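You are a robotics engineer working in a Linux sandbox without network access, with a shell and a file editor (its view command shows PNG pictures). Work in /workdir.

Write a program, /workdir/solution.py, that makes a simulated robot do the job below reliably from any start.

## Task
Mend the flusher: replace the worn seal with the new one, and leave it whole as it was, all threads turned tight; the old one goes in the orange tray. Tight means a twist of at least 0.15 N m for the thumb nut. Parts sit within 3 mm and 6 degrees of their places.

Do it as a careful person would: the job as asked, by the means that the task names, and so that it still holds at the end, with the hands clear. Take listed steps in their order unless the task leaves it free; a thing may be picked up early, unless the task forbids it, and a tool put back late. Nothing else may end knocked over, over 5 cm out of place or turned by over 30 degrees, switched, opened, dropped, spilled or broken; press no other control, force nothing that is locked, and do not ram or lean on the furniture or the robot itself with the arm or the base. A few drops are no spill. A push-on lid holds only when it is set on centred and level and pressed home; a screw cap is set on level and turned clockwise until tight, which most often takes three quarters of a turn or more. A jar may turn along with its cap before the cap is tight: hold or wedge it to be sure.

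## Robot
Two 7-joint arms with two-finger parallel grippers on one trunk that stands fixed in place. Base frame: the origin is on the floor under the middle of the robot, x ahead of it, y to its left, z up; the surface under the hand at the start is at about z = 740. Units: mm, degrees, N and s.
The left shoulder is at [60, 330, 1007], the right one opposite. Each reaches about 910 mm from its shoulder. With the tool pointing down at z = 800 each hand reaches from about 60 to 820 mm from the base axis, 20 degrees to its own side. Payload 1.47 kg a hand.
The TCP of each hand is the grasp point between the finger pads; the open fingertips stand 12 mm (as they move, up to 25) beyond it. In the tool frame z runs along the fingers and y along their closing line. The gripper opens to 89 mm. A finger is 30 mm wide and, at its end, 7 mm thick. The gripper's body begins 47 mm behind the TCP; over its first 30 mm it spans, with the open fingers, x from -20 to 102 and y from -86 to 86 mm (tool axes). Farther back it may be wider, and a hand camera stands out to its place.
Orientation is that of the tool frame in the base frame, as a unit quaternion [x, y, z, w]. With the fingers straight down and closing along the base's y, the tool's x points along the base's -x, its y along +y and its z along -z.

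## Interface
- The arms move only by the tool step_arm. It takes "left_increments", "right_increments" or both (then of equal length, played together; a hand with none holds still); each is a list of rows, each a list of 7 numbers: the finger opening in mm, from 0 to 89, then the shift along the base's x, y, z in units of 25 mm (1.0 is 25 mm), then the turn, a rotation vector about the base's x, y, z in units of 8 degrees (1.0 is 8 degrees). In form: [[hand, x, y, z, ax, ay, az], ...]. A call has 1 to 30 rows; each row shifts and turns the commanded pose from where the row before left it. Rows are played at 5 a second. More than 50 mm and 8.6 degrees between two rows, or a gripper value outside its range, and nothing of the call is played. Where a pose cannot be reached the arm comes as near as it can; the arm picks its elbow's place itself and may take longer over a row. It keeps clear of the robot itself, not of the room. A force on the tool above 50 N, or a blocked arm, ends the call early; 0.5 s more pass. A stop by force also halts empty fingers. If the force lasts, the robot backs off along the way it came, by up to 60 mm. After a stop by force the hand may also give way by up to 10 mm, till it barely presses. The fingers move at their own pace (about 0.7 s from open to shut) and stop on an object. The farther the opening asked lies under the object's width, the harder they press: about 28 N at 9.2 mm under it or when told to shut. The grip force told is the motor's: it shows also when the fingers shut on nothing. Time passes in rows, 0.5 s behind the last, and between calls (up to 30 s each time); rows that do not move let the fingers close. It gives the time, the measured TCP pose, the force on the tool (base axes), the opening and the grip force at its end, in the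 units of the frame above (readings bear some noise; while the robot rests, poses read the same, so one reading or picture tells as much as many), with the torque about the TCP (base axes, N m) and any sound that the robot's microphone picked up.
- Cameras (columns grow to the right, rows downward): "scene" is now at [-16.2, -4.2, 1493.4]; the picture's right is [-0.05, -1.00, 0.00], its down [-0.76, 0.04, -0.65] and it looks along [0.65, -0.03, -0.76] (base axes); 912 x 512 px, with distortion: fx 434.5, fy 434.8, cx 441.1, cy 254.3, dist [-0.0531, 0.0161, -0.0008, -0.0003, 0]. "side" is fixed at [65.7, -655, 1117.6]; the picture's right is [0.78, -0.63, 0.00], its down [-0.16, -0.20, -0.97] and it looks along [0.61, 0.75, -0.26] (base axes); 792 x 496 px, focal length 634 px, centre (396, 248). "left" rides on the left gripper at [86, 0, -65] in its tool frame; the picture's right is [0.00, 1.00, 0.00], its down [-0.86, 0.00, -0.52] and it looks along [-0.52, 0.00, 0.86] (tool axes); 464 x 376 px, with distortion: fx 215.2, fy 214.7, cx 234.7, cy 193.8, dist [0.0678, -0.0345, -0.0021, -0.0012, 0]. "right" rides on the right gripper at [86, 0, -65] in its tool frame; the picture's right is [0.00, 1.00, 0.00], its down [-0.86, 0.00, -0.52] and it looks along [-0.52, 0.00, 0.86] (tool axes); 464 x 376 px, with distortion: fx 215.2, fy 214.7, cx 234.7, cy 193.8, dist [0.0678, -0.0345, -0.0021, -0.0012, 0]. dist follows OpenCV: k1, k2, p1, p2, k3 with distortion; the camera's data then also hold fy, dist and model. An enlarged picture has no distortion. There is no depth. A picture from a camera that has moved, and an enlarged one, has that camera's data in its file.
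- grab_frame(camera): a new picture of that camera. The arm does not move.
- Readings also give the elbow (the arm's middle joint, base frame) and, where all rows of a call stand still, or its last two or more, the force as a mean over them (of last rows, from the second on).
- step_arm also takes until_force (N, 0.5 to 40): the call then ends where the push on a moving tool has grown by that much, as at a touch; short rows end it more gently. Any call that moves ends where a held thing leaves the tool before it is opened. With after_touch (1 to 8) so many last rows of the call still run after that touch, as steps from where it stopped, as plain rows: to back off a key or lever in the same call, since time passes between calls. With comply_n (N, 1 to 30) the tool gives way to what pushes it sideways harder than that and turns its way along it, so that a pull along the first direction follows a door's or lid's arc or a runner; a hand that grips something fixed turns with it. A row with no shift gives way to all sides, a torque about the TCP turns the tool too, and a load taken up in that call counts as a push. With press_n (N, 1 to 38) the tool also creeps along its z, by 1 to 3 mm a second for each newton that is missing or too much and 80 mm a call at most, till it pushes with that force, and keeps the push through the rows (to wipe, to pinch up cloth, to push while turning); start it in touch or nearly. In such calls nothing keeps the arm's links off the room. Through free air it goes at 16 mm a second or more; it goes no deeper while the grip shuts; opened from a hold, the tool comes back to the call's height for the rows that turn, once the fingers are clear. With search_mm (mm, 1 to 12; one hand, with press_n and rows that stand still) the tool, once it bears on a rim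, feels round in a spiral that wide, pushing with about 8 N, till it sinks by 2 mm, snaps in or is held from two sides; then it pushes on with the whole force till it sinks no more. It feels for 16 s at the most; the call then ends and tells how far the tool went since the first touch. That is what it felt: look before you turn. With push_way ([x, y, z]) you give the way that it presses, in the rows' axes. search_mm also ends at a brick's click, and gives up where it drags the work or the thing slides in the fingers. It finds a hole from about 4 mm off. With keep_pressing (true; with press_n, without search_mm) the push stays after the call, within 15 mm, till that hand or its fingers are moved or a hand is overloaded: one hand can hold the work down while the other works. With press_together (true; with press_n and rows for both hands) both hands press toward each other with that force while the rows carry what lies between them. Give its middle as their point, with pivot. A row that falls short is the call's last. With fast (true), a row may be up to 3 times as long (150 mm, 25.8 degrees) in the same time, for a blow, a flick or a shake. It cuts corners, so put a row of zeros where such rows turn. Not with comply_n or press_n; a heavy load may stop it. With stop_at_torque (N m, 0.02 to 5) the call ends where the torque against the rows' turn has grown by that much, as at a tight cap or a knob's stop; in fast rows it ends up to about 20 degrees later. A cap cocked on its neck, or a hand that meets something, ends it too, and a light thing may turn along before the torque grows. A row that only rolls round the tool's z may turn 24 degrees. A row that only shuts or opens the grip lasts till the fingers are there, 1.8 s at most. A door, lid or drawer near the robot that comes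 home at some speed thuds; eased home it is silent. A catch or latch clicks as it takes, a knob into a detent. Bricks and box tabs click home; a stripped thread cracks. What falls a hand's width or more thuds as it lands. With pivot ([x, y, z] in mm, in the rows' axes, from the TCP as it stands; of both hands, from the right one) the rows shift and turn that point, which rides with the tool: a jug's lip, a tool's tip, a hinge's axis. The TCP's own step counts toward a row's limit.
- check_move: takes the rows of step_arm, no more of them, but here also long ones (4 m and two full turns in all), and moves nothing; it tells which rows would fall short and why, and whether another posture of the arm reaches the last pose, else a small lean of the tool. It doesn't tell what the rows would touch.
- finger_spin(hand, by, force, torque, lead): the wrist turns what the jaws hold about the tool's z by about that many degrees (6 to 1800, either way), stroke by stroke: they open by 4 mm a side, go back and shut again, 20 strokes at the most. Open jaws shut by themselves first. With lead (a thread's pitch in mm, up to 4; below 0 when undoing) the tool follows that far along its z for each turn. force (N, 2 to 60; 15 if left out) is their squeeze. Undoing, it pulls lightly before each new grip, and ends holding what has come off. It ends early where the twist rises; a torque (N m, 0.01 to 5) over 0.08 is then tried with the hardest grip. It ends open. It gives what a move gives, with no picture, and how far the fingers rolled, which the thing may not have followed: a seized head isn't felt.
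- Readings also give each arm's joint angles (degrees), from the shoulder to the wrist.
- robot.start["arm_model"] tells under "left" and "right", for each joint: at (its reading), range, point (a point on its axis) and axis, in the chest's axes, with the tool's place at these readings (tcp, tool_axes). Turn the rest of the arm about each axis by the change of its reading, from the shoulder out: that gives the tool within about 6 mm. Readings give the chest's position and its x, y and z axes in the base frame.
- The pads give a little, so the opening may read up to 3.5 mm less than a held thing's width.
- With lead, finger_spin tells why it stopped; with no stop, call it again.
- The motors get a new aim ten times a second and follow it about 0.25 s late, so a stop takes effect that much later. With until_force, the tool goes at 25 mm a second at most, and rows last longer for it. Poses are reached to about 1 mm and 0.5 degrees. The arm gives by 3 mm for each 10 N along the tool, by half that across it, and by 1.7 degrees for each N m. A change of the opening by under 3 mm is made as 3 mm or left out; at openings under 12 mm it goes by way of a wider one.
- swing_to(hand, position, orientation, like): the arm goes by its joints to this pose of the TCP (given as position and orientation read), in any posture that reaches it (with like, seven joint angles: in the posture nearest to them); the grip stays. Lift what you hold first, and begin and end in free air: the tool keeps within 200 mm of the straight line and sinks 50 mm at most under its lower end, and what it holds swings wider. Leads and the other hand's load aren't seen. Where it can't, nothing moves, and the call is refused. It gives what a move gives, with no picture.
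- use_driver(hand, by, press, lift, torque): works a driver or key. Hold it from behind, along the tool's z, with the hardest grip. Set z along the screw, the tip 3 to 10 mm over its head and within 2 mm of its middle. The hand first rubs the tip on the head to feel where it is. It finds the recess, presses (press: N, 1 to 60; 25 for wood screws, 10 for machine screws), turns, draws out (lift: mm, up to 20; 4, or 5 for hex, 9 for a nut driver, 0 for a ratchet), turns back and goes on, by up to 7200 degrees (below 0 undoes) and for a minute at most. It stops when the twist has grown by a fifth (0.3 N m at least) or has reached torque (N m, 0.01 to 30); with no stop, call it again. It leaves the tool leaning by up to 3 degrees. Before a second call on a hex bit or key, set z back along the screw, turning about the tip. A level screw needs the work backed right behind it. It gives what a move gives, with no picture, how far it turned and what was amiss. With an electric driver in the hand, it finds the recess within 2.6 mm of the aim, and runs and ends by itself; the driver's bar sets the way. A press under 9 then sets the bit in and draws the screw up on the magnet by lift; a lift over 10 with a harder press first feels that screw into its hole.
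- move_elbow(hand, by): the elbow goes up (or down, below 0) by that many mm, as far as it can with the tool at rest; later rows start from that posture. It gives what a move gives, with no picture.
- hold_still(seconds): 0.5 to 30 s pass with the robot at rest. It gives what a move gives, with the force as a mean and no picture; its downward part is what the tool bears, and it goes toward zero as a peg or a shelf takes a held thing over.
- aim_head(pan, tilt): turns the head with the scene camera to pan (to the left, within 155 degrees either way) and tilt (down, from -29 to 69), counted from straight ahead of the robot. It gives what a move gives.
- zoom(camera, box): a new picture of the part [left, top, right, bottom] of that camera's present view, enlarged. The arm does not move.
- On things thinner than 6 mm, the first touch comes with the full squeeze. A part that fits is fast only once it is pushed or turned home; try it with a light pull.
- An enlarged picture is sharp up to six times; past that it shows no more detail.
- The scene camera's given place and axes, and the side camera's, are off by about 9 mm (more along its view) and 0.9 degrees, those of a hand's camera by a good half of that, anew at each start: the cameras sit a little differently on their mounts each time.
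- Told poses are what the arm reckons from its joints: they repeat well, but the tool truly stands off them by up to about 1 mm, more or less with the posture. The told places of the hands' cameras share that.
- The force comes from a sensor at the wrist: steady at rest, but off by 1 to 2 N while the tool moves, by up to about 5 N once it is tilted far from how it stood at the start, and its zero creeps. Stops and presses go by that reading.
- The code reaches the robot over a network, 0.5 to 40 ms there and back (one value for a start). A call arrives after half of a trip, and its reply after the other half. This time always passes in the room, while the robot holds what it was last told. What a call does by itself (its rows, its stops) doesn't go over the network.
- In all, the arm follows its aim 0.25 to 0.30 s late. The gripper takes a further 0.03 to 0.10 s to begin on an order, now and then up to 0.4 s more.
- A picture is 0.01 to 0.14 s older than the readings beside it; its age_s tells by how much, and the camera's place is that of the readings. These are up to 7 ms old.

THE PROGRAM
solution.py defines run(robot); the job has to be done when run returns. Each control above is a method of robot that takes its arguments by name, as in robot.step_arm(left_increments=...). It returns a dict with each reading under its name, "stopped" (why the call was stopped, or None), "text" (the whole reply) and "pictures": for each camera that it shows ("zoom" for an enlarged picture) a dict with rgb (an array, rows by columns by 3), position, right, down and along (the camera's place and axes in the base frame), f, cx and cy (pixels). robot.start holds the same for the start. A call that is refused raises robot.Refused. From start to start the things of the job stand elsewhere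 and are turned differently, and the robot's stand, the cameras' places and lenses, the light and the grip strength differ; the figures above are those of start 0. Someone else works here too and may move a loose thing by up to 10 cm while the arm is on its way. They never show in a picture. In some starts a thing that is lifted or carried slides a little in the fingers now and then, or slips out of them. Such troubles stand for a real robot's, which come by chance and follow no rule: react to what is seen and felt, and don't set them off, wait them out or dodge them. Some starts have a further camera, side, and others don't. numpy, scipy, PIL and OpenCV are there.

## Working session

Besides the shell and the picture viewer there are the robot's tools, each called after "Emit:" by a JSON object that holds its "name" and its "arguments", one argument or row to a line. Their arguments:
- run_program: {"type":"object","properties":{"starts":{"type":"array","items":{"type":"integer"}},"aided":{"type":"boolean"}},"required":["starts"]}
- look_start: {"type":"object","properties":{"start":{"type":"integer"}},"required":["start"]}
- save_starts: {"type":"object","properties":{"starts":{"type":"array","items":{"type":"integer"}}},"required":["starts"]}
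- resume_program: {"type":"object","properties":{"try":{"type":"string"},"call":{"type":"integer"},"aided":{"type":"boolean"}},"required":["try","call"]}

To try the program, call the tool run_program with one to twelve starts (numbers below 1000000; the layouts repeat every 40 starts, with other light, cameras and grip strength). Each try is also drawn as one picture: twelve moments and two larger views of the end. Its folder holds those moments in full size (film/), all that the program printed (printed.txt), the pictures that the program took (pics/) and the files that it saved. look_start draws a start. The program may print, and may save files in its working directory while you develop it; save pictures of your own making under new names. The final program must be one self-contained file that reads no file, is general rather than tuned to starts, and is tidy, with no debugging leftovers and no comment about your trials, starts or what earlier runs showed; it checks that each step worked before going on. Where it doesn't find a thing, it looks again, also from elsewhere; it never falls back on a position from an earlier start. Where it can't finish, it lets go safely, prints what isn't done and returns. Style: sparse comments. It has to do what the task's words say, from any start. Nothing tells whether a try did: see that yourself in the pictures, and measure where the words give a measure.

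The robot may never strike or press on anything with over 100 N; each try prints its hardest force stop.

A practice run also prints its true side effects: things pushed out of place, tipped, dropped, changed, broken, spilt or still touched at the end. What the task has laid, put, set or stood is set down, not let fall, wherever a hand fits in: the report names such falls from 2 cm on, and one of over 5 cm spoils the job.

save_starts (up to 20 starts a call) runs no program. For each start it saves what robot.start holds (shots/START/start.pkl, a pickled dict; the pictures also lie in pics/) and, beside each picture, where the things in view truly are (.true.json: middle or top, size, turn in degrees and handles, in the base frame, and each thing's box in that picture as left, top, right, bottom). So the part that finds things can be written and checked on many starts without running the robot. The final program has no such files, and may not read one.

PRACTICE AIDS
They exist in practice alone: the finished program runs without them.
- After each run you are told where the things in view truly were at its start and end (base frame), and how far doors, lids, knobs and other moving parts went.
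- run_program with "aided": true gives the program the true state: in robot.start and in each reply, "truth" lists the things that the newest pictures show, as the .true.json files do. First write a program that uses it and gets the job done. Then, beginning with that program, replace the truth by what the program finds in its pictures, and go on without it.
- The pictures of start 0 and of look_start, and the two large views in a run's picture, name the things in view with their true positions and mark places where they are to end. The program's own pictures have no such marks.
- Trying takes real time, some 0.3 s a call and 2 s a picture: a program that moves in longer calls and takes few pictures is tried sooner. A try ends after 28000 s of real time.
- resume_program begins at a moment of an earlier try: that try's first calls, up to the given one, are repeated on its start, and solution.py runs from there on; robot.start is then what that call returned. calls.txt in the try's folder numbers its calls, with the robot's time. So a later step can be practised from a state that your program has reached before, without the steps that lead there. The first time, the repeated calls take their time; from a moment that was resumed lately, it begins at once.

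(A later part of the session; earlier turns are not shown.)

```bash
cd /workdir/dev; cat p4_job.py
```

```text
from p3_plan import *  #D
from dbg import log, err, Spy, keep, save_state, restore  #D


# ---------------------------------------------------------------- the job

SURE = 0.38
HOVER = 62.0
TRAY = Shape(Drum(92, 0, 25))
PITCH, THREAD, STROKE, TIGHT = 1.25, 8.0, 150.0, 0.15
HOPS = [r * np.array([np.cos(a), np.sin(a), 0]) for r, n in ((0, 1), (0.9, 5), (1.8, 8))
        for a in r + np.linspace(0, 2 * np.pi, n, endpoint=False)]


class Job:
    def __init__(self, robot):
        self.robot = robot
        self.arms = [Arm(robot, "left"), Arm(robot, "right")]
        self.worn = Part("worn seal", SEAL, "dark", 50, 3, 5.5, tilts=(34, 44), inset=-6)
        self.new = Part("new seal", SEAL, "red", 50, 3, 5.5, tilts=(34, 44), inset=-6)
        self.tube = Part("lift tube", TUBE, "white", 56, 38, 15)
        self.float = Part("float", FLOAT, "yellow", 72, 18, 10, entries=(110,))
        self.cage = Part("valve cage", CAGE, "blue", 35, 62, 12, entries=(100, 68))
        self.nut = Part("thumb nut", NUT, "white", 118, 7, 4.5, tilts=(0,))
        self.cap = Part("rod cap", CAP, "green", 136, 10, 7)
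        self.wanted = [self.new, self.tube, self.float, self.cage, self.nut, self.cap]
        self.stack = [self.worn, *self.wanted[1:]]
        self.parts = [self.worn, *self.wanted]
        self.flusher = self.tray = self.spares = self.arm = self.table = None
        self.leaflet = np.zeros((0, 3))
        self.bad_spots, self.false_finds = [], []

    def other(self, arm):
        return self.arms[arm is self.arms[0]]

    def built(self, but=None):
        return sum((p.shape.raised(p.rests) for p in self.stack if p is not but), SEAT)

    def in_order(self):
        return self.stack == self.wanted[:len(self.stack)]

    def loose(self):
        held = [arm.part for arm in self.arms]
        return [p for p in self.parts if p not in self.stack and p not in held]

    def discarded(self):
        return self.worn in self.loose() and self.worn.base is not None and apart(self.worn.base, self.tray) < 38

    def trays_at(self, place, reach):
        return [name for name, middle in (("tray", self.tray), ("spares", self.spares)) if apart(middle, place) < reach]

    def things(self, but=()):
        points = [self.leaflet] + [skin(p.shape, p.base, p.axis) for p in self.loose()
                                   if p not in but and p.base is not None]
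        if "flusher" not in but:
            points.append(skin(self.built(), self.flusher))
        for name, place in (("tray", self.tray), ("spares", self.spares)):
            if name not in but:
                points.append(skin(TRAY, at(place, TABLE), gap=12.0))
        return points

    def room(self, arm, but=(), opening=None, others_pose=None):
        balls = self.other(arm).balls(others_pose or self.aside(self.other(arm)), 89)
        ways = unit(grid(*[[-1, 0, 1]] * 3))
        points = self.things(but) + [(balls[:, None, :3] + balls[:, None, 3:] * ways).reshape(-1, 3)]
        return Room(arm, points, opening, arm.part and arm.part not in but)

    # ------------------------------------------------------------ getting about

    def route(self, arm, goal):
        return self.room(arm, others_pose=self.other(arm).told).path(arm.aim, goal)

    def travel(self, arm, goal):
        """Through free air, and by feel wherever it goes down among the things on the table."""
        self.give_way(self.other(arm))
        moves_on = apart(arm.aim.place, goal.place) > 100 or angle(arm.aim, goal) > 15
        if not arm.part and (arm.fell_short or (arm.twisted() and moves_on)):
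            self.give_way(arm)
        path = self.route(arm, goal)
        if path is None:
            raise Trouble(f"the {arm.side} arm has no clear path")
        for pose in path:
            if pose.place[2] > min(arm.aim.place[2] - 15, TABLE + 130):
                arm.move(pose, 28.0 if arm.part else 42.0)
            elif not arm.feel(pose, 7):
                self.bad_spots.append(at(pose.place, TABLE)[None])
                arm.feel(raised(arm.aim, 30), 7)
                raise Trouble("something is in the hand's way")
            arm.lift_elbow()

    def aside(self, arm):
        place = arm.shoulder + [270, np.sign(arm.shoulder[1]) * 120, 125]
        return Pose(place, tool(arm.heading(place)))

    def give_way(self, arm):
        """To the side. An arm that is wound up gets as high by any way that its joints allow, and swings round."""
        goal = self.aside(arm)
        if np.linalg.norm(arm.aim.place - goal.place) > 20:
            high = at(arm.aim.place, goal.place[2])
            ends = [goal] + [Pose(high, tool(heading, tilt)) for tilt in (25, 50, 75)
                             for heading in (heading_of(arm.aim), arm.heading(high))]
            path = next(filter(arm.can_follow, (self.route(arm, end) for end in ends)), None)
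            if path is None:
                raise Trouble(f"the {arm.side} arm has no clear path")
            for pose in path:
                arm.move(pose)
        wound = arm.fell_short or np.abs(arm.joints - arm.easy_posture(goal)).max() > 60
        if not arm.part and (wound or apart(arm.aim.place, goal.place) > 20):
            arm.swing(goal)

    def withdraw(self, arm):
        """Straight up, till the fingers are above what stands close by."""
        points = np.vstack(self.things())
        close = points[np.linalg.norm((points - arm.aim.place)[:, :2], axis=1) < 50]
        rise = close[:, 2].max(initial=TABLE + 15) + 40 - arm.aim.place[2]
        if rise > 0 and not any(arm.feel(goal, 8) for goal in [raised(arm.aim, rise)] * 2):
            raise Trouble("the hand is caught")

    def vantage(self, arm, point, swing=0.0):
        """A free pose at the point or above it, from which the camera sees what lies below."""
        room = self.room(arm)
        poses = (Pose(point + z * UP, tool(arm.heading(point), tilt) @ turn([0, 0, swing]))
                 for z in (0, 70, 140) for tilt in (0, 10, 20, 32))
        return next((pose for pose in poses if room.clearance(pose) > 8), None)

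    # ------------------------------------------------------------ finding things

    def survey(self):
        """Finds the things of the job, the leaflet and the free table with the head's camera."""
        for arm in sorted(self.arms, key=lambda arm: -abs(arm.told.place[1])):
            goal = self.aside(arm)
            if arm.aim.place[2] < goal.place[2] - 10:
                arm.play(Pose(at(arm.aim.place, goal.place[2]), arm.aim.axes), 40.0)
            arm.swing(goal)
        flusher = seal = tray = board = table = None
        for pan, tilt in ((0, 48), (15, 42), (-15, 42), (30, 55), (-30, 55)):
            self.robot.aim_head(pan=pan, tilt=tilt)
            view = View(self.robot.grab_frame(camera="scene")["pictures"]["scene"])
            if flusher is None:
                flusher = next((at(p, TABLE) for p in patches(view, "blue", TABLE + 80, 4300) if self.untried(p)), None)
            if seal is None:
                seal = next((p - 4 * UP for p in patches(view, "red", TABLE + 18, 1550)), None)
            if tray is None:
                trays = (tray_in(view, p, 30) for p in patches(view, "orange", TABLE + 15, 15000))
                tray = next((place for place, whole in trays if whole), None)
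            if flusher is not None:
                board = board or leaflet_in(view, flusher)
                table = table or bare_table(view, flusher)
            if board and seal is not None and tray is not None:
                break
        for name, place in (("flusher", flusher), ("new seal", seal), ("orange tray", tray)):
            if place is None:
                raise Trouble(f"the {name} can't be found")
        self.settle(flusher, seal, tray, table, board)

    def settle(self, flusher, seal, tray, table, board):
        self.flusher, self.new.base, self.spares, self.tray, self.table = flusher, seal, seal, tray, table
        if board:
            face = grid(np.linspace(0, 1, 26), np.linspace(-225, 225, 36))
            sheets = [np.column_stack([152 * face[:, 0] + x, face[:, 1], z * face[:, 0]]) for x, z in ((-8, 272), (45, 0))]
            self.leaflet = board[0] + np.vstack(sheets) @ turn(board[1] * UP).T
        self.arm = min(self.arms, key=lambda arm: max(apart(arm.shoulder, p) for p in (flusher, seal)))
        log("survey", self.arm.side, err("valve seat", self.flusher), err("new seal", self.new.base), err("orange tray", self.tray), board)  #D

    def untried(self, place):
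        return sum(apart(place, p) < 20 for p in self.false_finds) < 2

    def calibrate(self, arm, shape, guess, axis=UP):
        """Works out how the camera sits on the hand from several views of one thing; gives that thing's place."""
        arm.grip(89)
        views, places = [], []
        for swing, height, radius in ((0, 80, 50), (50, 35, 16), (-50, 35, 16), (0, 35, 16), (25, 60, 16)):
            points = skin(shape, guess, axis)
            pose = self.vantage(arm, at(guess, points[:, 2].max() + height), swing)
            if pose is None or len(views) == 4:
                continue
            self.travel(arm, pose)
            for reach in (radius, 130):
                view = arm.look(around(points[(points - guess) @ axis > shape.brim - 35], reach))
                fits = search(view, shape, guess, reach, 14, axis)
                log("cal", swing, reach, [(f.base - guess, round(f.score, 2)) for f in fits[:1]])  #D
                if fits and fits[0].score > SURE:
                    if apart(fits[0].base, guess) > 25:
                        views, places = [], []
                    views.append(view)
                    places.append(fits[0].base)
                    guess = at(fits[0].base, guess[2])
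                    break
        if len(views) >= 3:
            rows = np.vstack([np.hstack([np.eye(3)[:, :2], -view.axes]) for view in views])
            solved = np.linalg.lstsq(rows, (np.array(places) - guess).ravel(), rcond=None)[0]
            fit = refine(views, shape, guess + at(solved, 0), axis, mount=arm.mount + np.append(solved[2:], np.zeros(3)),
                         loose=1.0, reaches=(7, 6, 5, 4, 3, 2, 1.5, 1.5))
            log("mount", fit.mount, round(fit.score, 2), err("valve seat" if shape is not SEAL else "worn seal", fit.base))  #D
            if fit.score > SURE:
                arm.mount, arm.calibrated = fit.mount, True
                return fit.base
        return guess if views else None

    def meet_flusher(self, arm):
        place = self.calibrate(arm, self.built(), self.flusher)
        if place is not None:
            self.flusher = place
        elif self.arm.calibrated:
            self.seek_flusher()
        else:
            self.false_finds.append(self.flusher)
            self.give_way(arm)
            self.arm = None
            raise Trouble("the flusher isn't where it seemed to be")

    def overviews(self, near):
        """Spots on the table, the nearest first, each with a view from above it."""
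        places, edge = self.table
        spots = [spot for spot in grid([300.0, 500.0, 700.0], span(600, 200), [TABLE])
                 if np.linalg.norm(places[edge > 0] - spot, axis=1).min() < 100]
        for spot in [at(near, TABLE), *sorted(spots, key=lambda spot: apart(spot, near))]:
            arm = min(self.arms, key=lambda a: max(apart(a.shoulder, spot), 720) + (a is not self.arm))
            if not arm.part:
                arm.opening = 89.0
            pose = self.vantage(arm, spot + (ROD + (110 if arm.part else 50)) * UP)
            if pose is not None:
                self.travel(arm, pose)
                yield spot, arm.look(around(spot[None], 170))

    def flusher_in(self, view, near, radius):
        """The flusher's place; its last part may be anywhere on the rod."""
        shapes = [self.built()]
        for part in self.stack[-1:]:
            shapes.insert(0, self.built(part).amid(Shape(Drum(part.shape.radius, part.home, ROD + 20))))
        for part in [p for p in self.stack if p.shape.radius > 20][-1:]:
            shapes.append(part.shape.raised(part.rests).amid(self.built(part)))
        for shape in shapes:
            fits = search(view, shape, near, radius)
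            log("  flusher", radius, [round(f.score, 2) for f in fits], fits and err("valve seat", fits[0].base))  #D
            if fits and fits[0].score > SURE + 0.06:
                return fits[0].base
        return None

    def sight_flusher(self, arm):
        """Measures the flusher's place from where the hand is; gives the view, or None if it had to be sought."""
        built = self.built()
        frame = Shape(Drum(34, built.brim - 12, built.brim), Drum(8, built.brim, built.height))
        for radius in (4, 25):
            view = arm.look(around(skin(frame, self.flusher), radius))
            place = self.flusher_in(view, self.flusher, radius)
            if place is not None:
                self.flusher = place
                return view
        self.seek_flusher()
        return None

    def seek_flusher(self):
        for spot, view in self.overviews(self.flusher):
            place = self.flusher_in(view, spot, 150)
            if place is not None:
                self.flusher = place
                return
        raise Trouble("the flusher can't be found")

    def sight_rod(self, arm):
        """The parts have play on the rod, so the aim is taken from its tip."""
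        tip = Shape(Drum(4, ROD - 12, ROD, 1.2))
        view = arm.look(around(skin(tip, self.flusher), 4))
        fits = search(view, tip.amid(self.built()), self.flusher, 2.0)
        log("  rod", *[(round(fit.score, 2), fit.base - self.flusher, err("valve seat", fit.base)) for fit in fits[:1]])  #D
        if fits and fits[0].score > SURE and apart(fits[0].base, self.flusher) < 2.5:
            self.flusher = fits[0].base

    def on_rod(self, view, part):
        """Where the part shows on the rod, if it does."""
        keep("level", view, name=part.name, flusher=self.flusher, stack=[(p.name, p.rests) for p in self.stack])  #D
        shifts = grid(span(2, 0.7), span(2, 0.7), [0.0])
        starts = []
        for level in part.home + np.append(0, np.arange(1.6, ROD + 3 - part.home, 0.8)):
            shape = part.shape.amid(self.built(part).raised(-level))
            scores = sweep(view, shape, self.flusher + level * UP, UP, shifts, 0.7)
            starts.append((scores.max(), shape, self.flusher + level * UP + shifts[scores.argmax()]))
        home = refine([view], *starts[0][1:], give=(1, 1, 0.1))
        away = max((refine([view], *start[1:], give=(1, 1, 2)) for start in sorted(starts, key=lambda s: s[0])[-4:]),
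                   key=lambda fit: fit.score)
        fit = home if home.score > away.score - 0.1 else away
        log("  level", part.name, round(home.score, 2), round(away.score, 2), away.base - self.flusher - part.home * UP, "home" if fit is home else "AWAY")  #D
        shape = part.shape.amid(self.built(part).raised(TABLE - fit.base[2]))
< truncated lines 285-492 >
...stroke(pose, 1, torque=TIGHT)
            if arm.stopped:
                twists.append(self.snug())
            if twists[-1] > 1.6 * TIGHT or sum(twist > 1.25 * TIGHT for twist in twists) > 1:
                break
        self.withdraw(arm)
        self.over_part(arm, nut)
        if nut.rests > nut.home + 3.5 or max(twists) < 1.25 * TIGHT:
            raise Trouble("the thumb nut isn't tight")
        nut.rests, nut.fast = nut.home, True
        print(f"The thumb nut is tight at {max(twists):.2f} N m.")

    def thread(self, arm, pose, entry):
        """Lowers the held part past the height at which it has to find a hole or a shaft; gives the pose that did it."""
        for hop in HOPS:
            aim = Pose(pose.place + hop, pose.axes)
            arm.feel(raised(aim, entry + 2), 6)
            if arm.feel(raised(aim, entry - 5), 4, 1.2):
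                return aim
            level = arm.aim.place[2] - pose.place[2]
            log("   caught", arm.part.name, round(level - entry, 1), hop, arm.told.place - arm.aim.place, arm.force)  #D
            if level < entry - 1.7 and (arm.part is self.cap or arm.feel(raised(aim, entry - 5), 8, 1.2)):
                return aim
            arm.feel(raised(aim, max(level, entry) + 2), 8)
        arm.feel(raised(pose, arm.part.clear), 8)
        raise Trouble(f"the {arm.part.name} doesn't go on")

    def suits(self, arm, part, hold):
        """Whether the part can be put where it belongs when it is held like that."""
        if part is self.worn:
            return self.over_tray(arm, hold) is not None
        room = self.room(arm, ["flusher"], part.width + 16)
        return (-12 < tilt_of(hold.axis) < max(part.tilts) + 15
                and room.choose([hold], self.flusher, (part.home, ROD + 12))[1] is not None)

    def put_on(self, part):
        arm = self.arm
        end = part.home + THREAD * (part is self.nut)
        for _ in range(3):
            pose = self.over_flusher(arm, [arm.hold], part, (end, ROD + 12), ROD + 12, part.shape.radius + 10)[1]
            if not self.sight_hold(arm):
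                break
        if not part.checked:
            raise Trouble(f"the {part.name} can't be made out in the hand")
        pose = pose_for(arm.hold, self.flusher, heading_of(pose))
        arm.move(raised(pose, ROD + 18), 20.0)
        slack = arm.force
        for entry in part.entries:
            pose = self.thread(arm, pose, entry)
        if part is self.cap:
            arm.feel(raised(pose, end - 12), 22, 1.2)
        elif self.slide(arm, pose.place[2] + end + 4, slack, [(5, 5.0), (6, 5.0), (7, 3.0), (9, 2.0), (11, 2.0)]):
            arm.feel(raised(arm.aim, -10), 4, 1.2)
        log("   on", part.name, round(arm.told.place[2] - pose.place[2] - end, 1), arm.force)  #D
        snapped = part is self.cap and "snap" in arm.text
        self.leave_on_rod(arm)
        part.fast = snapped

    def press_cap(self):
        """A push with shut fingers, for a cap that wasn't heard to snap on."""
        arm, cap = self.arm, self.cap
        pose = self.over_part(arm, cap)
        pose = raised(Pose(pose.place + cap.offset, pose.axes), cap.gripped)
        arm.grip(0)
        arm.move(raised(pose, cap.rests + 8), 20.0)
        pushed = not arm.feel(raised(pose, cap.home - 16), 22, 1.2)
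        self.withdraw(arm)
        self.over_part(arm, cap)
        cap.fast = pushed and cap.rests == cap.home
        if not cap.fast:
            raise Trouble("the rod cap doesn't go home")

    # ------------------------------------------------------------ on the table

    def free_spots(self, arms, wide):
        """Free places on the table, first those with room round them, near the flusher and handy for the arms."""
        places, edge = self.table
        gaps = cKDTree(np.vstack(self.things() + self.bad_spots)[:, :2]).query(places[:, :2])[0]
        cost = np.linalg.norm(places - self.flusher, axis=1) - np.minimum(edge, 110)
        cost -= 2 * np.minimum(gaps, 200 if wide else 90)
        for arm in arms:
            away = np.linalg.norm((places - arm.shoulder)[:, :2], axis=1)
            cost += 3 * np.abs(away - np.clip(away, *((455, 500) if wide else (330, 600))))
        free = (edge > 45) & (gaps > 55)
        return places[free][np.argsort(cost[free])]

    def park(self, arm, taker):
        """Puts what the arm holds on the table, where the taker can get it and, if need be, right it."""
        part = arm.part
        stance, askew = part.stance(arm.hold)
        room, unfit = self.room(arm, opening=part.width + 16), []
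        for place in self.free_spots({arm, taker}, askew or abs(tilt_of(stance.axis) - 10) > 40 or part.shape is SEAL):
            if any(apart(place, p) < 50 for p in unfit):
                continue
            pose = room.choose([stance], place, (0, HOVER))[1]
            if pose is None or room.clearance(pose) < 12:
                continue
            part.put(pose, arm.hold, TABLE)
            grasp = next(self.grasps(taker, part), None)
            if grasp and part.askew_after(grasp) < max(askew, 1) and arm.can_follow(self.route(arm, raised(pose, 35))):
                self.travel(arm, raised(pose, 35))
                self.set_down(arm, place)
                return
            unfit.append(place)
        if cKDTree(np.vstack(self.things())[:, :2]).query(arm.held()[0][:2])[0] < 45:
            raise Trouble(f"there is no room for the {part.name}")
        self.lower_and_open(arm)
        raise Lost(f"the {part.name} had to be put down where it was")

    def lower_and_open(self, arm):
        part = arm.part
        if part:
            arm.feel(Pose(at(arm.aim.place, TABLE), arm.aim.axes), 4)
            part.lose(arm.held()[0])
            arm.let_go(part.width + 16)

    def set_down(self, arm, place):
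        part = arm.part
        self.sight_hold(arm)
        pose = pose_for(part.stance(arm.hold)[0], place, heading_of(arm.aim))
        arm.move(raised(pose, 30), 20.0)
        touched = not (arm.feel(raised(pose, 13), 4) and arm.feel(raised(pose, -14), 3, 1.2))
        log("  down", part.name, round(arm.aim.place[2] - pose.place[2], 1), arm.force)  #D
        if not touched or arm.aim.place[2] - pose.place[2] > 17:
            self.bad_spots.append(place[None])
            arm.feel(raised(pose, 35), 4)
            raise Trouble(f"there is no flat top under the {part.name}")
        part.put(arm.told, arm.hold, place[2])
        arm.let_go(part.width + 14)
        arm.move(raised(arm.aim, HOVER), 15.0)
        self.sight_part(arm, part)

    def grasps(self, arm, part):
        """Poses in which the arm can take a loose part, the best first."""
        room = self.room(arm, [part, *self.trays_at(part.base, TRAY.radius)], part.width + 16)
        if lean(part.axis) > 20:
            poses = (pose for pose in part.righting_grasps(arm.heading(part.base))
                     if min(room.clearance(raised(pose, z)) for z in (0, HOVER / 2, HOVER)) > 2)
        else:
            holds = part.holds(part.floor() < TABLE + 8)
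            good = [hold for hold in holds if self.suits(arm, part, hold)]
            poses = (room.choose(some, part.base, (0, HOVER))[1] for some in (good, *([hold] for hold in holds)))
        return filter(None, poses)

    def way_to(self, part, arms):
        """The first of the arms that can get to a loose part, and its grasp."""
        return next(((arm, pose) for arm in arms for pose in self.grasps(arm, part)
                     if self.room(arm).path(arm.aim, raised(pose, HOVER)) is not None), (None, None))

    def feel_floor(self, arm, pose, seal):
        """A seal is too flat to be taken by sight alone: the fingertips feel for what it lies on."""
        self.reach_down(arm, raised(pose, 6), seal)
        if arm.feel(raised(pose, -11), 3, 1.2):
            raise Trouble(f"there is no flat top under the {seal.name}")
        tip = arm.told.place + arm.told.axes @ low_corner(tilt_of(UP @ pose.axes), arm.width)
        error = tip[2] - seal.base[2]
        log("  floor", round(error, 1), arm.force)  #D
        seal.base = seal.base + error * UP
        arm.move(raised(pose, error), 10.0)

    def pick(self, part, arms):
        for _ in range(4):
            before, (arm, pose) = part.base, self.way_to(part, arms)
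            if arm is None:
                raise Trouble(f"the {part.name} is out of reach")
            if not arm.calibrated:
                part.base = self.calibrate(arm, part.shape, before, part.axis)
                if part.base is None:
                    part.lose(before)
                return
            arm.opening, axis = part.width + 16, part.axis
            self.travel(arm, raised(pose, HOVER))
            self.sight_part(arm, part)
            if np.linalg.norm(part.base - before) < 4 and axis @ part.axis > 0.998:
                pose = Pose(pose.place + part.base - before, pose.axes)
                if part.shape is SEAL and part.floor() < TABLE + 8:
                    self.feel_floor(arm, pose, part)
                else:
                    self.reach_down(arm, pose, part)
                self.close_on(arm, part, part.base, part.axis)
                arm.move(raised(arm.aim, 30), 10.0)
                return
        raise Trouble(f"the {part.name} doesn't hold still")

    def over_tray(self, arm, hold):
        room = self.room(arm, ["tray", self.worn], self.worn.width + 14)
        return room.choose([self.worn.stance(hold)[0]], self.tray, (0, 90))[1]

    def by_tray(self):
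        return sorted(self.arms, key=lambda arm: apart(arm.shoulder, self.tray))

    def discard(self, arm):
        for _ in range(4):
            before, pose = self.tray, self.over_tray(arm, arm.hold)
            if pose is None or self.room(arm).path(arm.aim, raised(pose, 90)) is None:
                self.park(arm, self.by_tray()[0])
                return
            self.travel(arm, raised(pose, 90))
            place, whole = tray_in(arm.look(), before, 110)
            log("  tray", whole, place is not None and err("orange tray", place))  #D
            if place is None:
                places = (tray_in(view, spot, 110)[0] for spot, view in self.overviews(before))
                place = next((place for place in places if place is not None), None)
            if place is None:
                break
            self.tray = place
            if whole and apart(before, place) < 15:
                self.set_down(arm, place if self.over_tray(arm, arm.hold) else before)
                place, whole = tray_in(arm.look(), before, 110)
                if whole:
                    self.tray = place
                return
        raise Trouble("the orange tray can't be found")

    # ------------------------------------------------------------ the order of work

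    def remover(self):
        """The arm to take the worn seal off with: if there is one, that which can also reach the tray."""
        for arm in (self.arm, self.other(self.arm)):
            room = self.room(arm, ["flusher"], self.worn.width + 16)
            hold = room.choose(self.worn.holds(), self.flusher, (self.worn.home, self.worn.clear))[0]
            if hold and self.suits(arm, self.worn, hold):
                return arm
        return self.arm

    def step(self):
        """Does the next thing that is due; tells whether there was one."""
        save_state(self)  #D
        holder = next((a for a in self.arms if a.part), None)
        missing = [p for p in self.loose() if p.base is None]
        top = self.stack[-1] if self.stack else None
        arm = self.remover() if top is self.worn else self.arm
        due = self.wanted[len(self.stack)] if self.in_order() and top is not self.cap else None
        if arm is None:
            self.survey()
        elif not arm.calibrated:
            self.meet_flusher(arm)
        elif holder and holder.fell_short:
            self.park(holder, holder)
        elif holder and holder.part is self.worn:
            self.discard(holder)
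        elif holder is arm and arm.part is due and due.checked and self.discarded() and self.suits(arm, due, arm.hold):
            self.put_on(due)
        elif holder:
            self.park(holder, arm)
        elif top and not top.checked:
            self.over_part(arm, top)
        elif missing:
            self.seek(missing[0])
        elif not self.in_order():
            self.take_off(arm, top)
        elif not self.discarded():
            self.pick(self.worn, self.by_tray())
        elif top is self.nut and not top.fast and top.rests < top.home + THREAD + 3:
            self.tighten()
        elif top is self.cap and not top.fast:
            self.press_cap()
        elif top and not top.fast and top.rests != top.home:
            self.take_off(arm, top)
        elif due:
            self.pick(due, [arm, self.other(arm)])
        else:
            return False
        return True

    def work(self):
        troubles = []
        for _ in range(120):
            try:
                if not self.step():
                    return
            except (Trouble, self.robot.Refused) as trouble:
                log("TROUBLE", trouble)  #D
                troubles.append(str(trouble))
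                if troubles.count(str(trouble)) > (5 if isinstance(trouble, Lost) else 2):
                    raise
                print(f"Trying again: {trouble}.")
                for arm in self.arms:
                    if self.arm and not arm.part:
                        self.withdraw(arm)
        raise Trouble("the work doesn't get on")

    def let_go_safely(self, arm):
        if arm.part and apart(arm.held()[0], self.flusher) < 5:
            arm.feel(raised(arm.aim, -ROD), 4)
            self.leave_on_rod(arm)
        elif arm.part:
            self.park(arm, arm)

    def finish(self):
        """Empties the hands and takes them away."""
        for arm in self.arms if self.arm else []:
            for action in (self.let_go_safely, self.lower_and_open, self.withdraw, self.give_way):
                try:
                    action(arm)
                except (Trouble, self.robot.Refused) as trouble:
                    print(f"While clearing the {arm.side} hand: {trouble}.")

    def undone(self):
        items = [] if self.tray is not None and self.discarded() else ["the worn seal isn't in the orange tray"]
        items += [f"the {p.name} isn't in its place" for p in self.wanted
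                  if p not in self.stack or not (p.fast or (p.checked and p.rests == p.home))]
        return items + [f"the {p.name} isn't tight" for p in (self.nut, self.cap) if p in self.stack and not p.fast]


def run(robot):
    robot = Spy(robot)  #D
    job = Job(robot)
    restore(job, globals())  #D
    try:
        job.work()
    except Exception as trouble:
        log(__import__("traceback").format_exc())  #D
        print(f"Stopped: {trouble}.")
    job.finish()
    for item in job.undone():
        print(f"Not done: {item}.")
```

```bash
cd /workdir/dev; sed -n 283,495p p4_job.py
```

```text
        log("  level", part.name, round(home.score, 2), round(away.score, 2), away.base - self.flusher - part.home * UP, "home" if fit is home else "AWAY")  #D
        shape = part.shape.amid(self.built(part).raised(TABLE - fit.base[2]))
        return fit.base if fit.score > SURE and part.shows(view, shape, fit.base, UP) else None

    def spot_part(self, view, part, near, radius, axes, floors):
        """Looks for the part at rest within radius of near; tells whether it is there, and notes how it lies."""
        others = [self.flusher] + [p.middle(p.base, p.axis) for p in self.loose() if p is not part and p.base is not None]
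        best = 0.0
        for axis in axes:
            lying = abs(axis[2]) < 0.7
            for floor in floors[:1] if lying and radius > 50 else floors:
                start = part.resting(at(near, floor), axis)
                for fit in search(view, part.shape, start, radius, axis=axis, tip=5.0 * lying, keep=2):
                    middle = part.middle(fit.base, fit.axis)
                    merit = fit.score * len(view.edges_of(part.shape, fit.base, fit.axis, 1.2)[0]) ** 0.3
                    if floor < FLOORS[-1] + 2 and bool(self.trays_at(middle, 70)) != (floor > TABLE + 2):
                        merit *= 0.8
                    if (merit > best and fit.score > SURE + 0.07 * (radius > 50)
                            and all(apart(middle, p) > 14 for p in others) and (radius < 50 or self.untried(middle))
                            and part.shows(view, part.shape, fit.base, fit.axis)):
                        best, part.base, part.axis = merit, fit.base, fit.axis
                        score = fit.score  #D
        log("  spot", part.name, radius, len(axes), best and (round(score, 2), round(part.floor() - TABLE, 1), part.axis, err(part.name, part.middle(part.base, part.axis) - part.shape.height / 2 * UP, part)))  #D
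        return best > 0

    def sight_part(self, arm, part):
        """Measures a loose part's place from where the hand is."""
        middle = part.middle(part.base, part.axis)
        axes = [part.axis, UP, *part.tumbles()] if part.strayed else [part.axis]
        floors = sorted({round(part.floor()), *FLOORS})
        for radius in (8, 30):
            view = arm.look(around(skin(part.shape, part.base, part.axis), radius))
            keep("part", view, name=part.name, base=part.base, axis=part.axis)  #D
            if self.spot_part(view, part, middle, radius, axes, floors):
                part.strayed = part.strayed and lean(part.axis) > 20
                if part is self.new and part.floor() > TABLE + 10:
                    self.spares = part.base
                return
        self.false_finds.append(middle)
        part.lose(middle)
        raise Lost(f"the {part.name} isn't where it was")

    def sight_hold(self, arm):
        """Measures how the part sits in the fingers; tells whether it has slid."""
        part = arm.part
        view = arm.look(around(skin(part.shape, *arm.held()), 9))
        view.load = None
        (place, axes), (base, axis) = arm.told, arm.held()
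        shape = SEAL.squeezed(axes, max(arm.width / part.width, 0.932)) if part.shape is SEAL else part.shape
        keep("hold", view, base=base, axis=axis, name=part.name)  #D
        still = refine([view], shape, base, axis, (1, 1, 0.1), 0.1, reaches=(5, 4, 3, 2, 1.5, 1.5))
        shifts = grid(span(13, 0.7), [0.0], span(13, 0.7)) @ axes.T + axes[:, 1] * ((still.base - base) @ axes[:, 1])
        starts = []
        for tilt in span(30, 5):
            way = turn(tilt * axes[:, 1]) @ axis
            middle = base + part.level * (axis - way)
            scores = sweep(view, shape, middle, way, shifts, 0.7)
            starts.append((scores.max(), middle + shifts[scores.argmax()], way))
        fits = [refine([view], shape, b, way, (3, 3, 3), 3.0) for _, b, way in sorted(starts, key=lambda s: s[0])[-4:]]
        merits = [fit.score * (1 if part.shows(view, part.shape, fit.base, fit.axis) else 0.6) for fit in fits]
        slid = fits[np.argmax(merits)]
        fit = slid if max(merits) > still.score + (0.22 if part.shape is SEAL else 0.12) else still
        log("  nocolour", part.name) if max(merits) < slid.score else None  #D
        log("  hold", part.name, round(still.score, 2), (still.base - base) @ axes, "|", round(slid.score, 2), (slid.base - base) @ axes, np.degrees((slid.axis - axis) @ axes), "SLID" if fit is slid else "", "true", err(part.name, fit.base, part))  #D
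        part.checked = fit.score > SURE - 0.1
        if part.checked:
            arm.hold = Hold((fit.base - place) @ axes, fit.axis @ axes)
        return fit is slid

    def seek(self, part):
        """Looks for a part that has slipped or been moved: on the rod, close by, then all over the table."""
        near = part.last_seen
        if apart(near, self.flusher) < 45 and near[2] > TABLE + 30:
            part.rests, part.checked, part.fast = max(ROD + 12 - part.shape.height, part.home), False, False
            self.stack.append(part)
            return
        for spot, view in self.overviews(near):
            keep("over", view, name=part.name, spot=spot)  #D
            ledges = [TABLE + 18] + [TABLE + self.nut.home] * (self.cage in self.stack)
            floors = [*FLOORS, *ledges * (apart(spot, self.flusher) < 150)]
            if any(self.spot_part(view, part, spot, 150, axes, floors) for axes in ([UP], part.tumbles())):
                return
        self.false_finds = []
        raise Trouble(f"the {part.name} can't be found")

    # ------------------------------------------------------------ at the flusher

    def over_flusher(self, arm, holds, part, rises, hover, back=0.0):
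        """Brings the hand over the flusher and sights it; gives the view and the pose for the part at height 0."""
        for _ in range(5):
            before = self.flusher
            pose = self.room(arm, ["flusher"], part.width + 16).choose(holds, before, rises)[1]
            if pose is None:
                raise Trouble("the flusher is out of reach")
            if not arm.part:
                arm.opening = part.width + 16
            self.travel(arm, Pose(pose.place + hover * UP - back * unit(at(pose.axes[:, 0], 0)), pose.axes))
            view = self.sight_flusher(arm)
            if view and apart(before, self.flusher) < 4:
                if self.cap not in self.stack:
                    self.sight_rod(arm)
                return view, Pose(pose.place + self.flusher - before, pose.axes)
        raise Trouble("the flusher doesn't hold still")

    def over_part(self, arm, part):
        """Opens the hand over the uppermost part on the rod and measures where that sits."""
        hover = self.built().height + 18 - part.level + part.bite
        view, pose = self.over_flusher(arm, part.holds(), part, (min(part.rests, ROD - 20), part.clear), hover)
        place = self.on_rod(view, part)
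        if place is None:
            self.stack.remove(part)
            part.lose(self.flusher)
            raise Lost(f"the {part.name} isn't on the rod")
        level = place[2] - TABLE
        part.rests = part.home if level < part.home + 1.5 else level
        part.offset, part.checked = at(place - self.flusher, 0), True
        return pose

    def reach_down(self, arm, pose, part):
        arm.move(Pose(at(pose.place, arm.aim.place[2]), pose.axes), 20.0)
        if not arm.feel(pose, 6):
            raise Trouble(f"the fingers met something on the way to the {part.name}")

    def close_on(self, arm, part, base, axis=UP):
        arm.grip(part.width - 12)
        arm.part, arm.hold, part.checked = part, part.held_at(arm.told, base, axis), True
        log("  grip", part.name, arm.width, arm.force)  #D
        arm.check_hold()

    def slide(self, arm, z, slack, pushes):
        """Moves the held part along the rod till the TCP is at z, giving way sideways each time it rubs."""
        for force, step in pushes:
            if arm.feel(Pose(at(arm.aim.place, z), arm.aim.axes), force, step):
                return True
            log("   rubs", arm.part.name, round(z - arm.aim.place[2], 1), arm.force - slack)  #D
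            arm.play(Pose(arm.aim.place + np.clip(0.4 * at(arm.force - slack, 0), -0.7, 0.7), arm.aim.axes), 1.0)
        return False

    def take_off(self, arm, part):
        pose = self.over_part(arm, part)
        if self.in_order() and part.rests == part.home:
            return
        if part is self.cap:
            pose = Pose(pose.place + part.offset, pose.axes)
        self.reach_down(arm, raised(pose, part.rests), part)
        part.fast, slack = False, arm.force
        if part is self.nut:
            self.unscrew(pose)
        else:
            self.close_on(arm, part, self.flusher + part.offset + part.rests * UP)
        self.stack.remove(part)
        if part not in (self.cap, self.nut):
            arm.play(pose_for(arm.hold, at(self.flusher, arm.held()[0][2]), heading_of(pose)), 1.0)
        forces = (25, 35) if part is self.cap else (5, 5, 6, 6, 7, 8, 8, 9)
        lifted = self.slide(arm, pose.place[2] + part.clear, slack, [(force, 5.0) for force in forces])
        bears_flusher = lifted and slack[2] - arm.force[2] > 7
        if bears_flusher:
            arm.feel(raised(pose, part.rests), 10)
        if bears_flusher or not lifted:
            self.leave_on_rod(arm)
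            raise Trouble(f"the {part.name} sticks on the rod")

    def leave_on_rod(self, arm):
        part = arm.part
        part.rests, part.checked, part.fast = max(arm.held()[0][2] - TABLE, part.home), False, False
        self.stack.append(part)
        arm.let_go(part.width + 16)
        self.withdraw(arm)

    def stroke(self, pose, way, **options):
        """Turns the open hand back, then the nut by one stroke (way 1 is clockwise), about the wrist's middle."""
        arm, nut = self.arm, self.nut
        for swing in (0, way * STROKE / 2):
            arm.move(Pose(pose.place + nut.rests * UP, turn(swing * UP) @ tool(arm.heading(self.flusher))))
        arm.spin(by=way * STROKE, lead=way * PITCH, **options)
        nut.rests = float(np.clip(nut.rests - way * PITCH * STROKE / 360, nut.home, nut.home + THREAD))

    def unscrew(self, pose):
        arm, nut = self.arm, self.nut
        for _ in range(30):
            if nut.rests >= nut.home + THREAD - 0.3 or "come off" in arm.stopped:
                self.close_on(arm, nut, self.flusher + (arm.told.place[2] - pose.place[2]) * UP)
                if arm.feel(raised(arm.aim, 7), 3, 1.4):
                    return
                arm.let_go(nut.width + 16)
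            self.stroke(pose, -1, force=30)
        raise Trouble("the thumb nut doesn't come off")

    def snug(self):
        """The last degrees, pressing down so that the flusher doesn't turn along; gives the twist reached."""
        arm = self.arm
        arm.move(Pose(arm.aim.place, turn(15 * UP) @ tool(arm.heading(self.flusher))))
        slack, twists = arm.torque[2], []
        arm.grip(0)
        arm.play(raised(arm.aim, -3.5), 1.2)
        while len(twists) < 34 and sum(twists[-3:]) < 3 * 2 * TIGHT:
            arm.play(Pose(arm.aim.place, turn(-1.2 * UP) @ arm.aim.axes), 1.0)
            twists.append(arm.torque[2] - slack)
        log("  snug", [int(100 * t) for t in twists], arm.force, arm.width)  #D
        arm.play(raised(arm.aim, 3.5), 2.0)
        arm.grip(self.nut.width + 16)
        return np.convolve(twists, np.ones(3) / 3).max()

    def tighten(self):
        arm, nut = self.arm, self.nut
        pose = self.over_part(arm, nut)
        self.reach_down(arm, raised(pose, nut.rests), nut)
        twists = [0.0]
        for _ in range(int((nut.rests - nut.home) / PITCH * 360 / STROKE) + 6):
            self.stroke(pose, 1, torque=TIGHT)
            if arm.stopped:
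                twists.append(self.snug())
            if twists[-1] > 1.6 * TIGHT or sum(twist > 1.25 * TIGHT for twist in twists) > 1:
```

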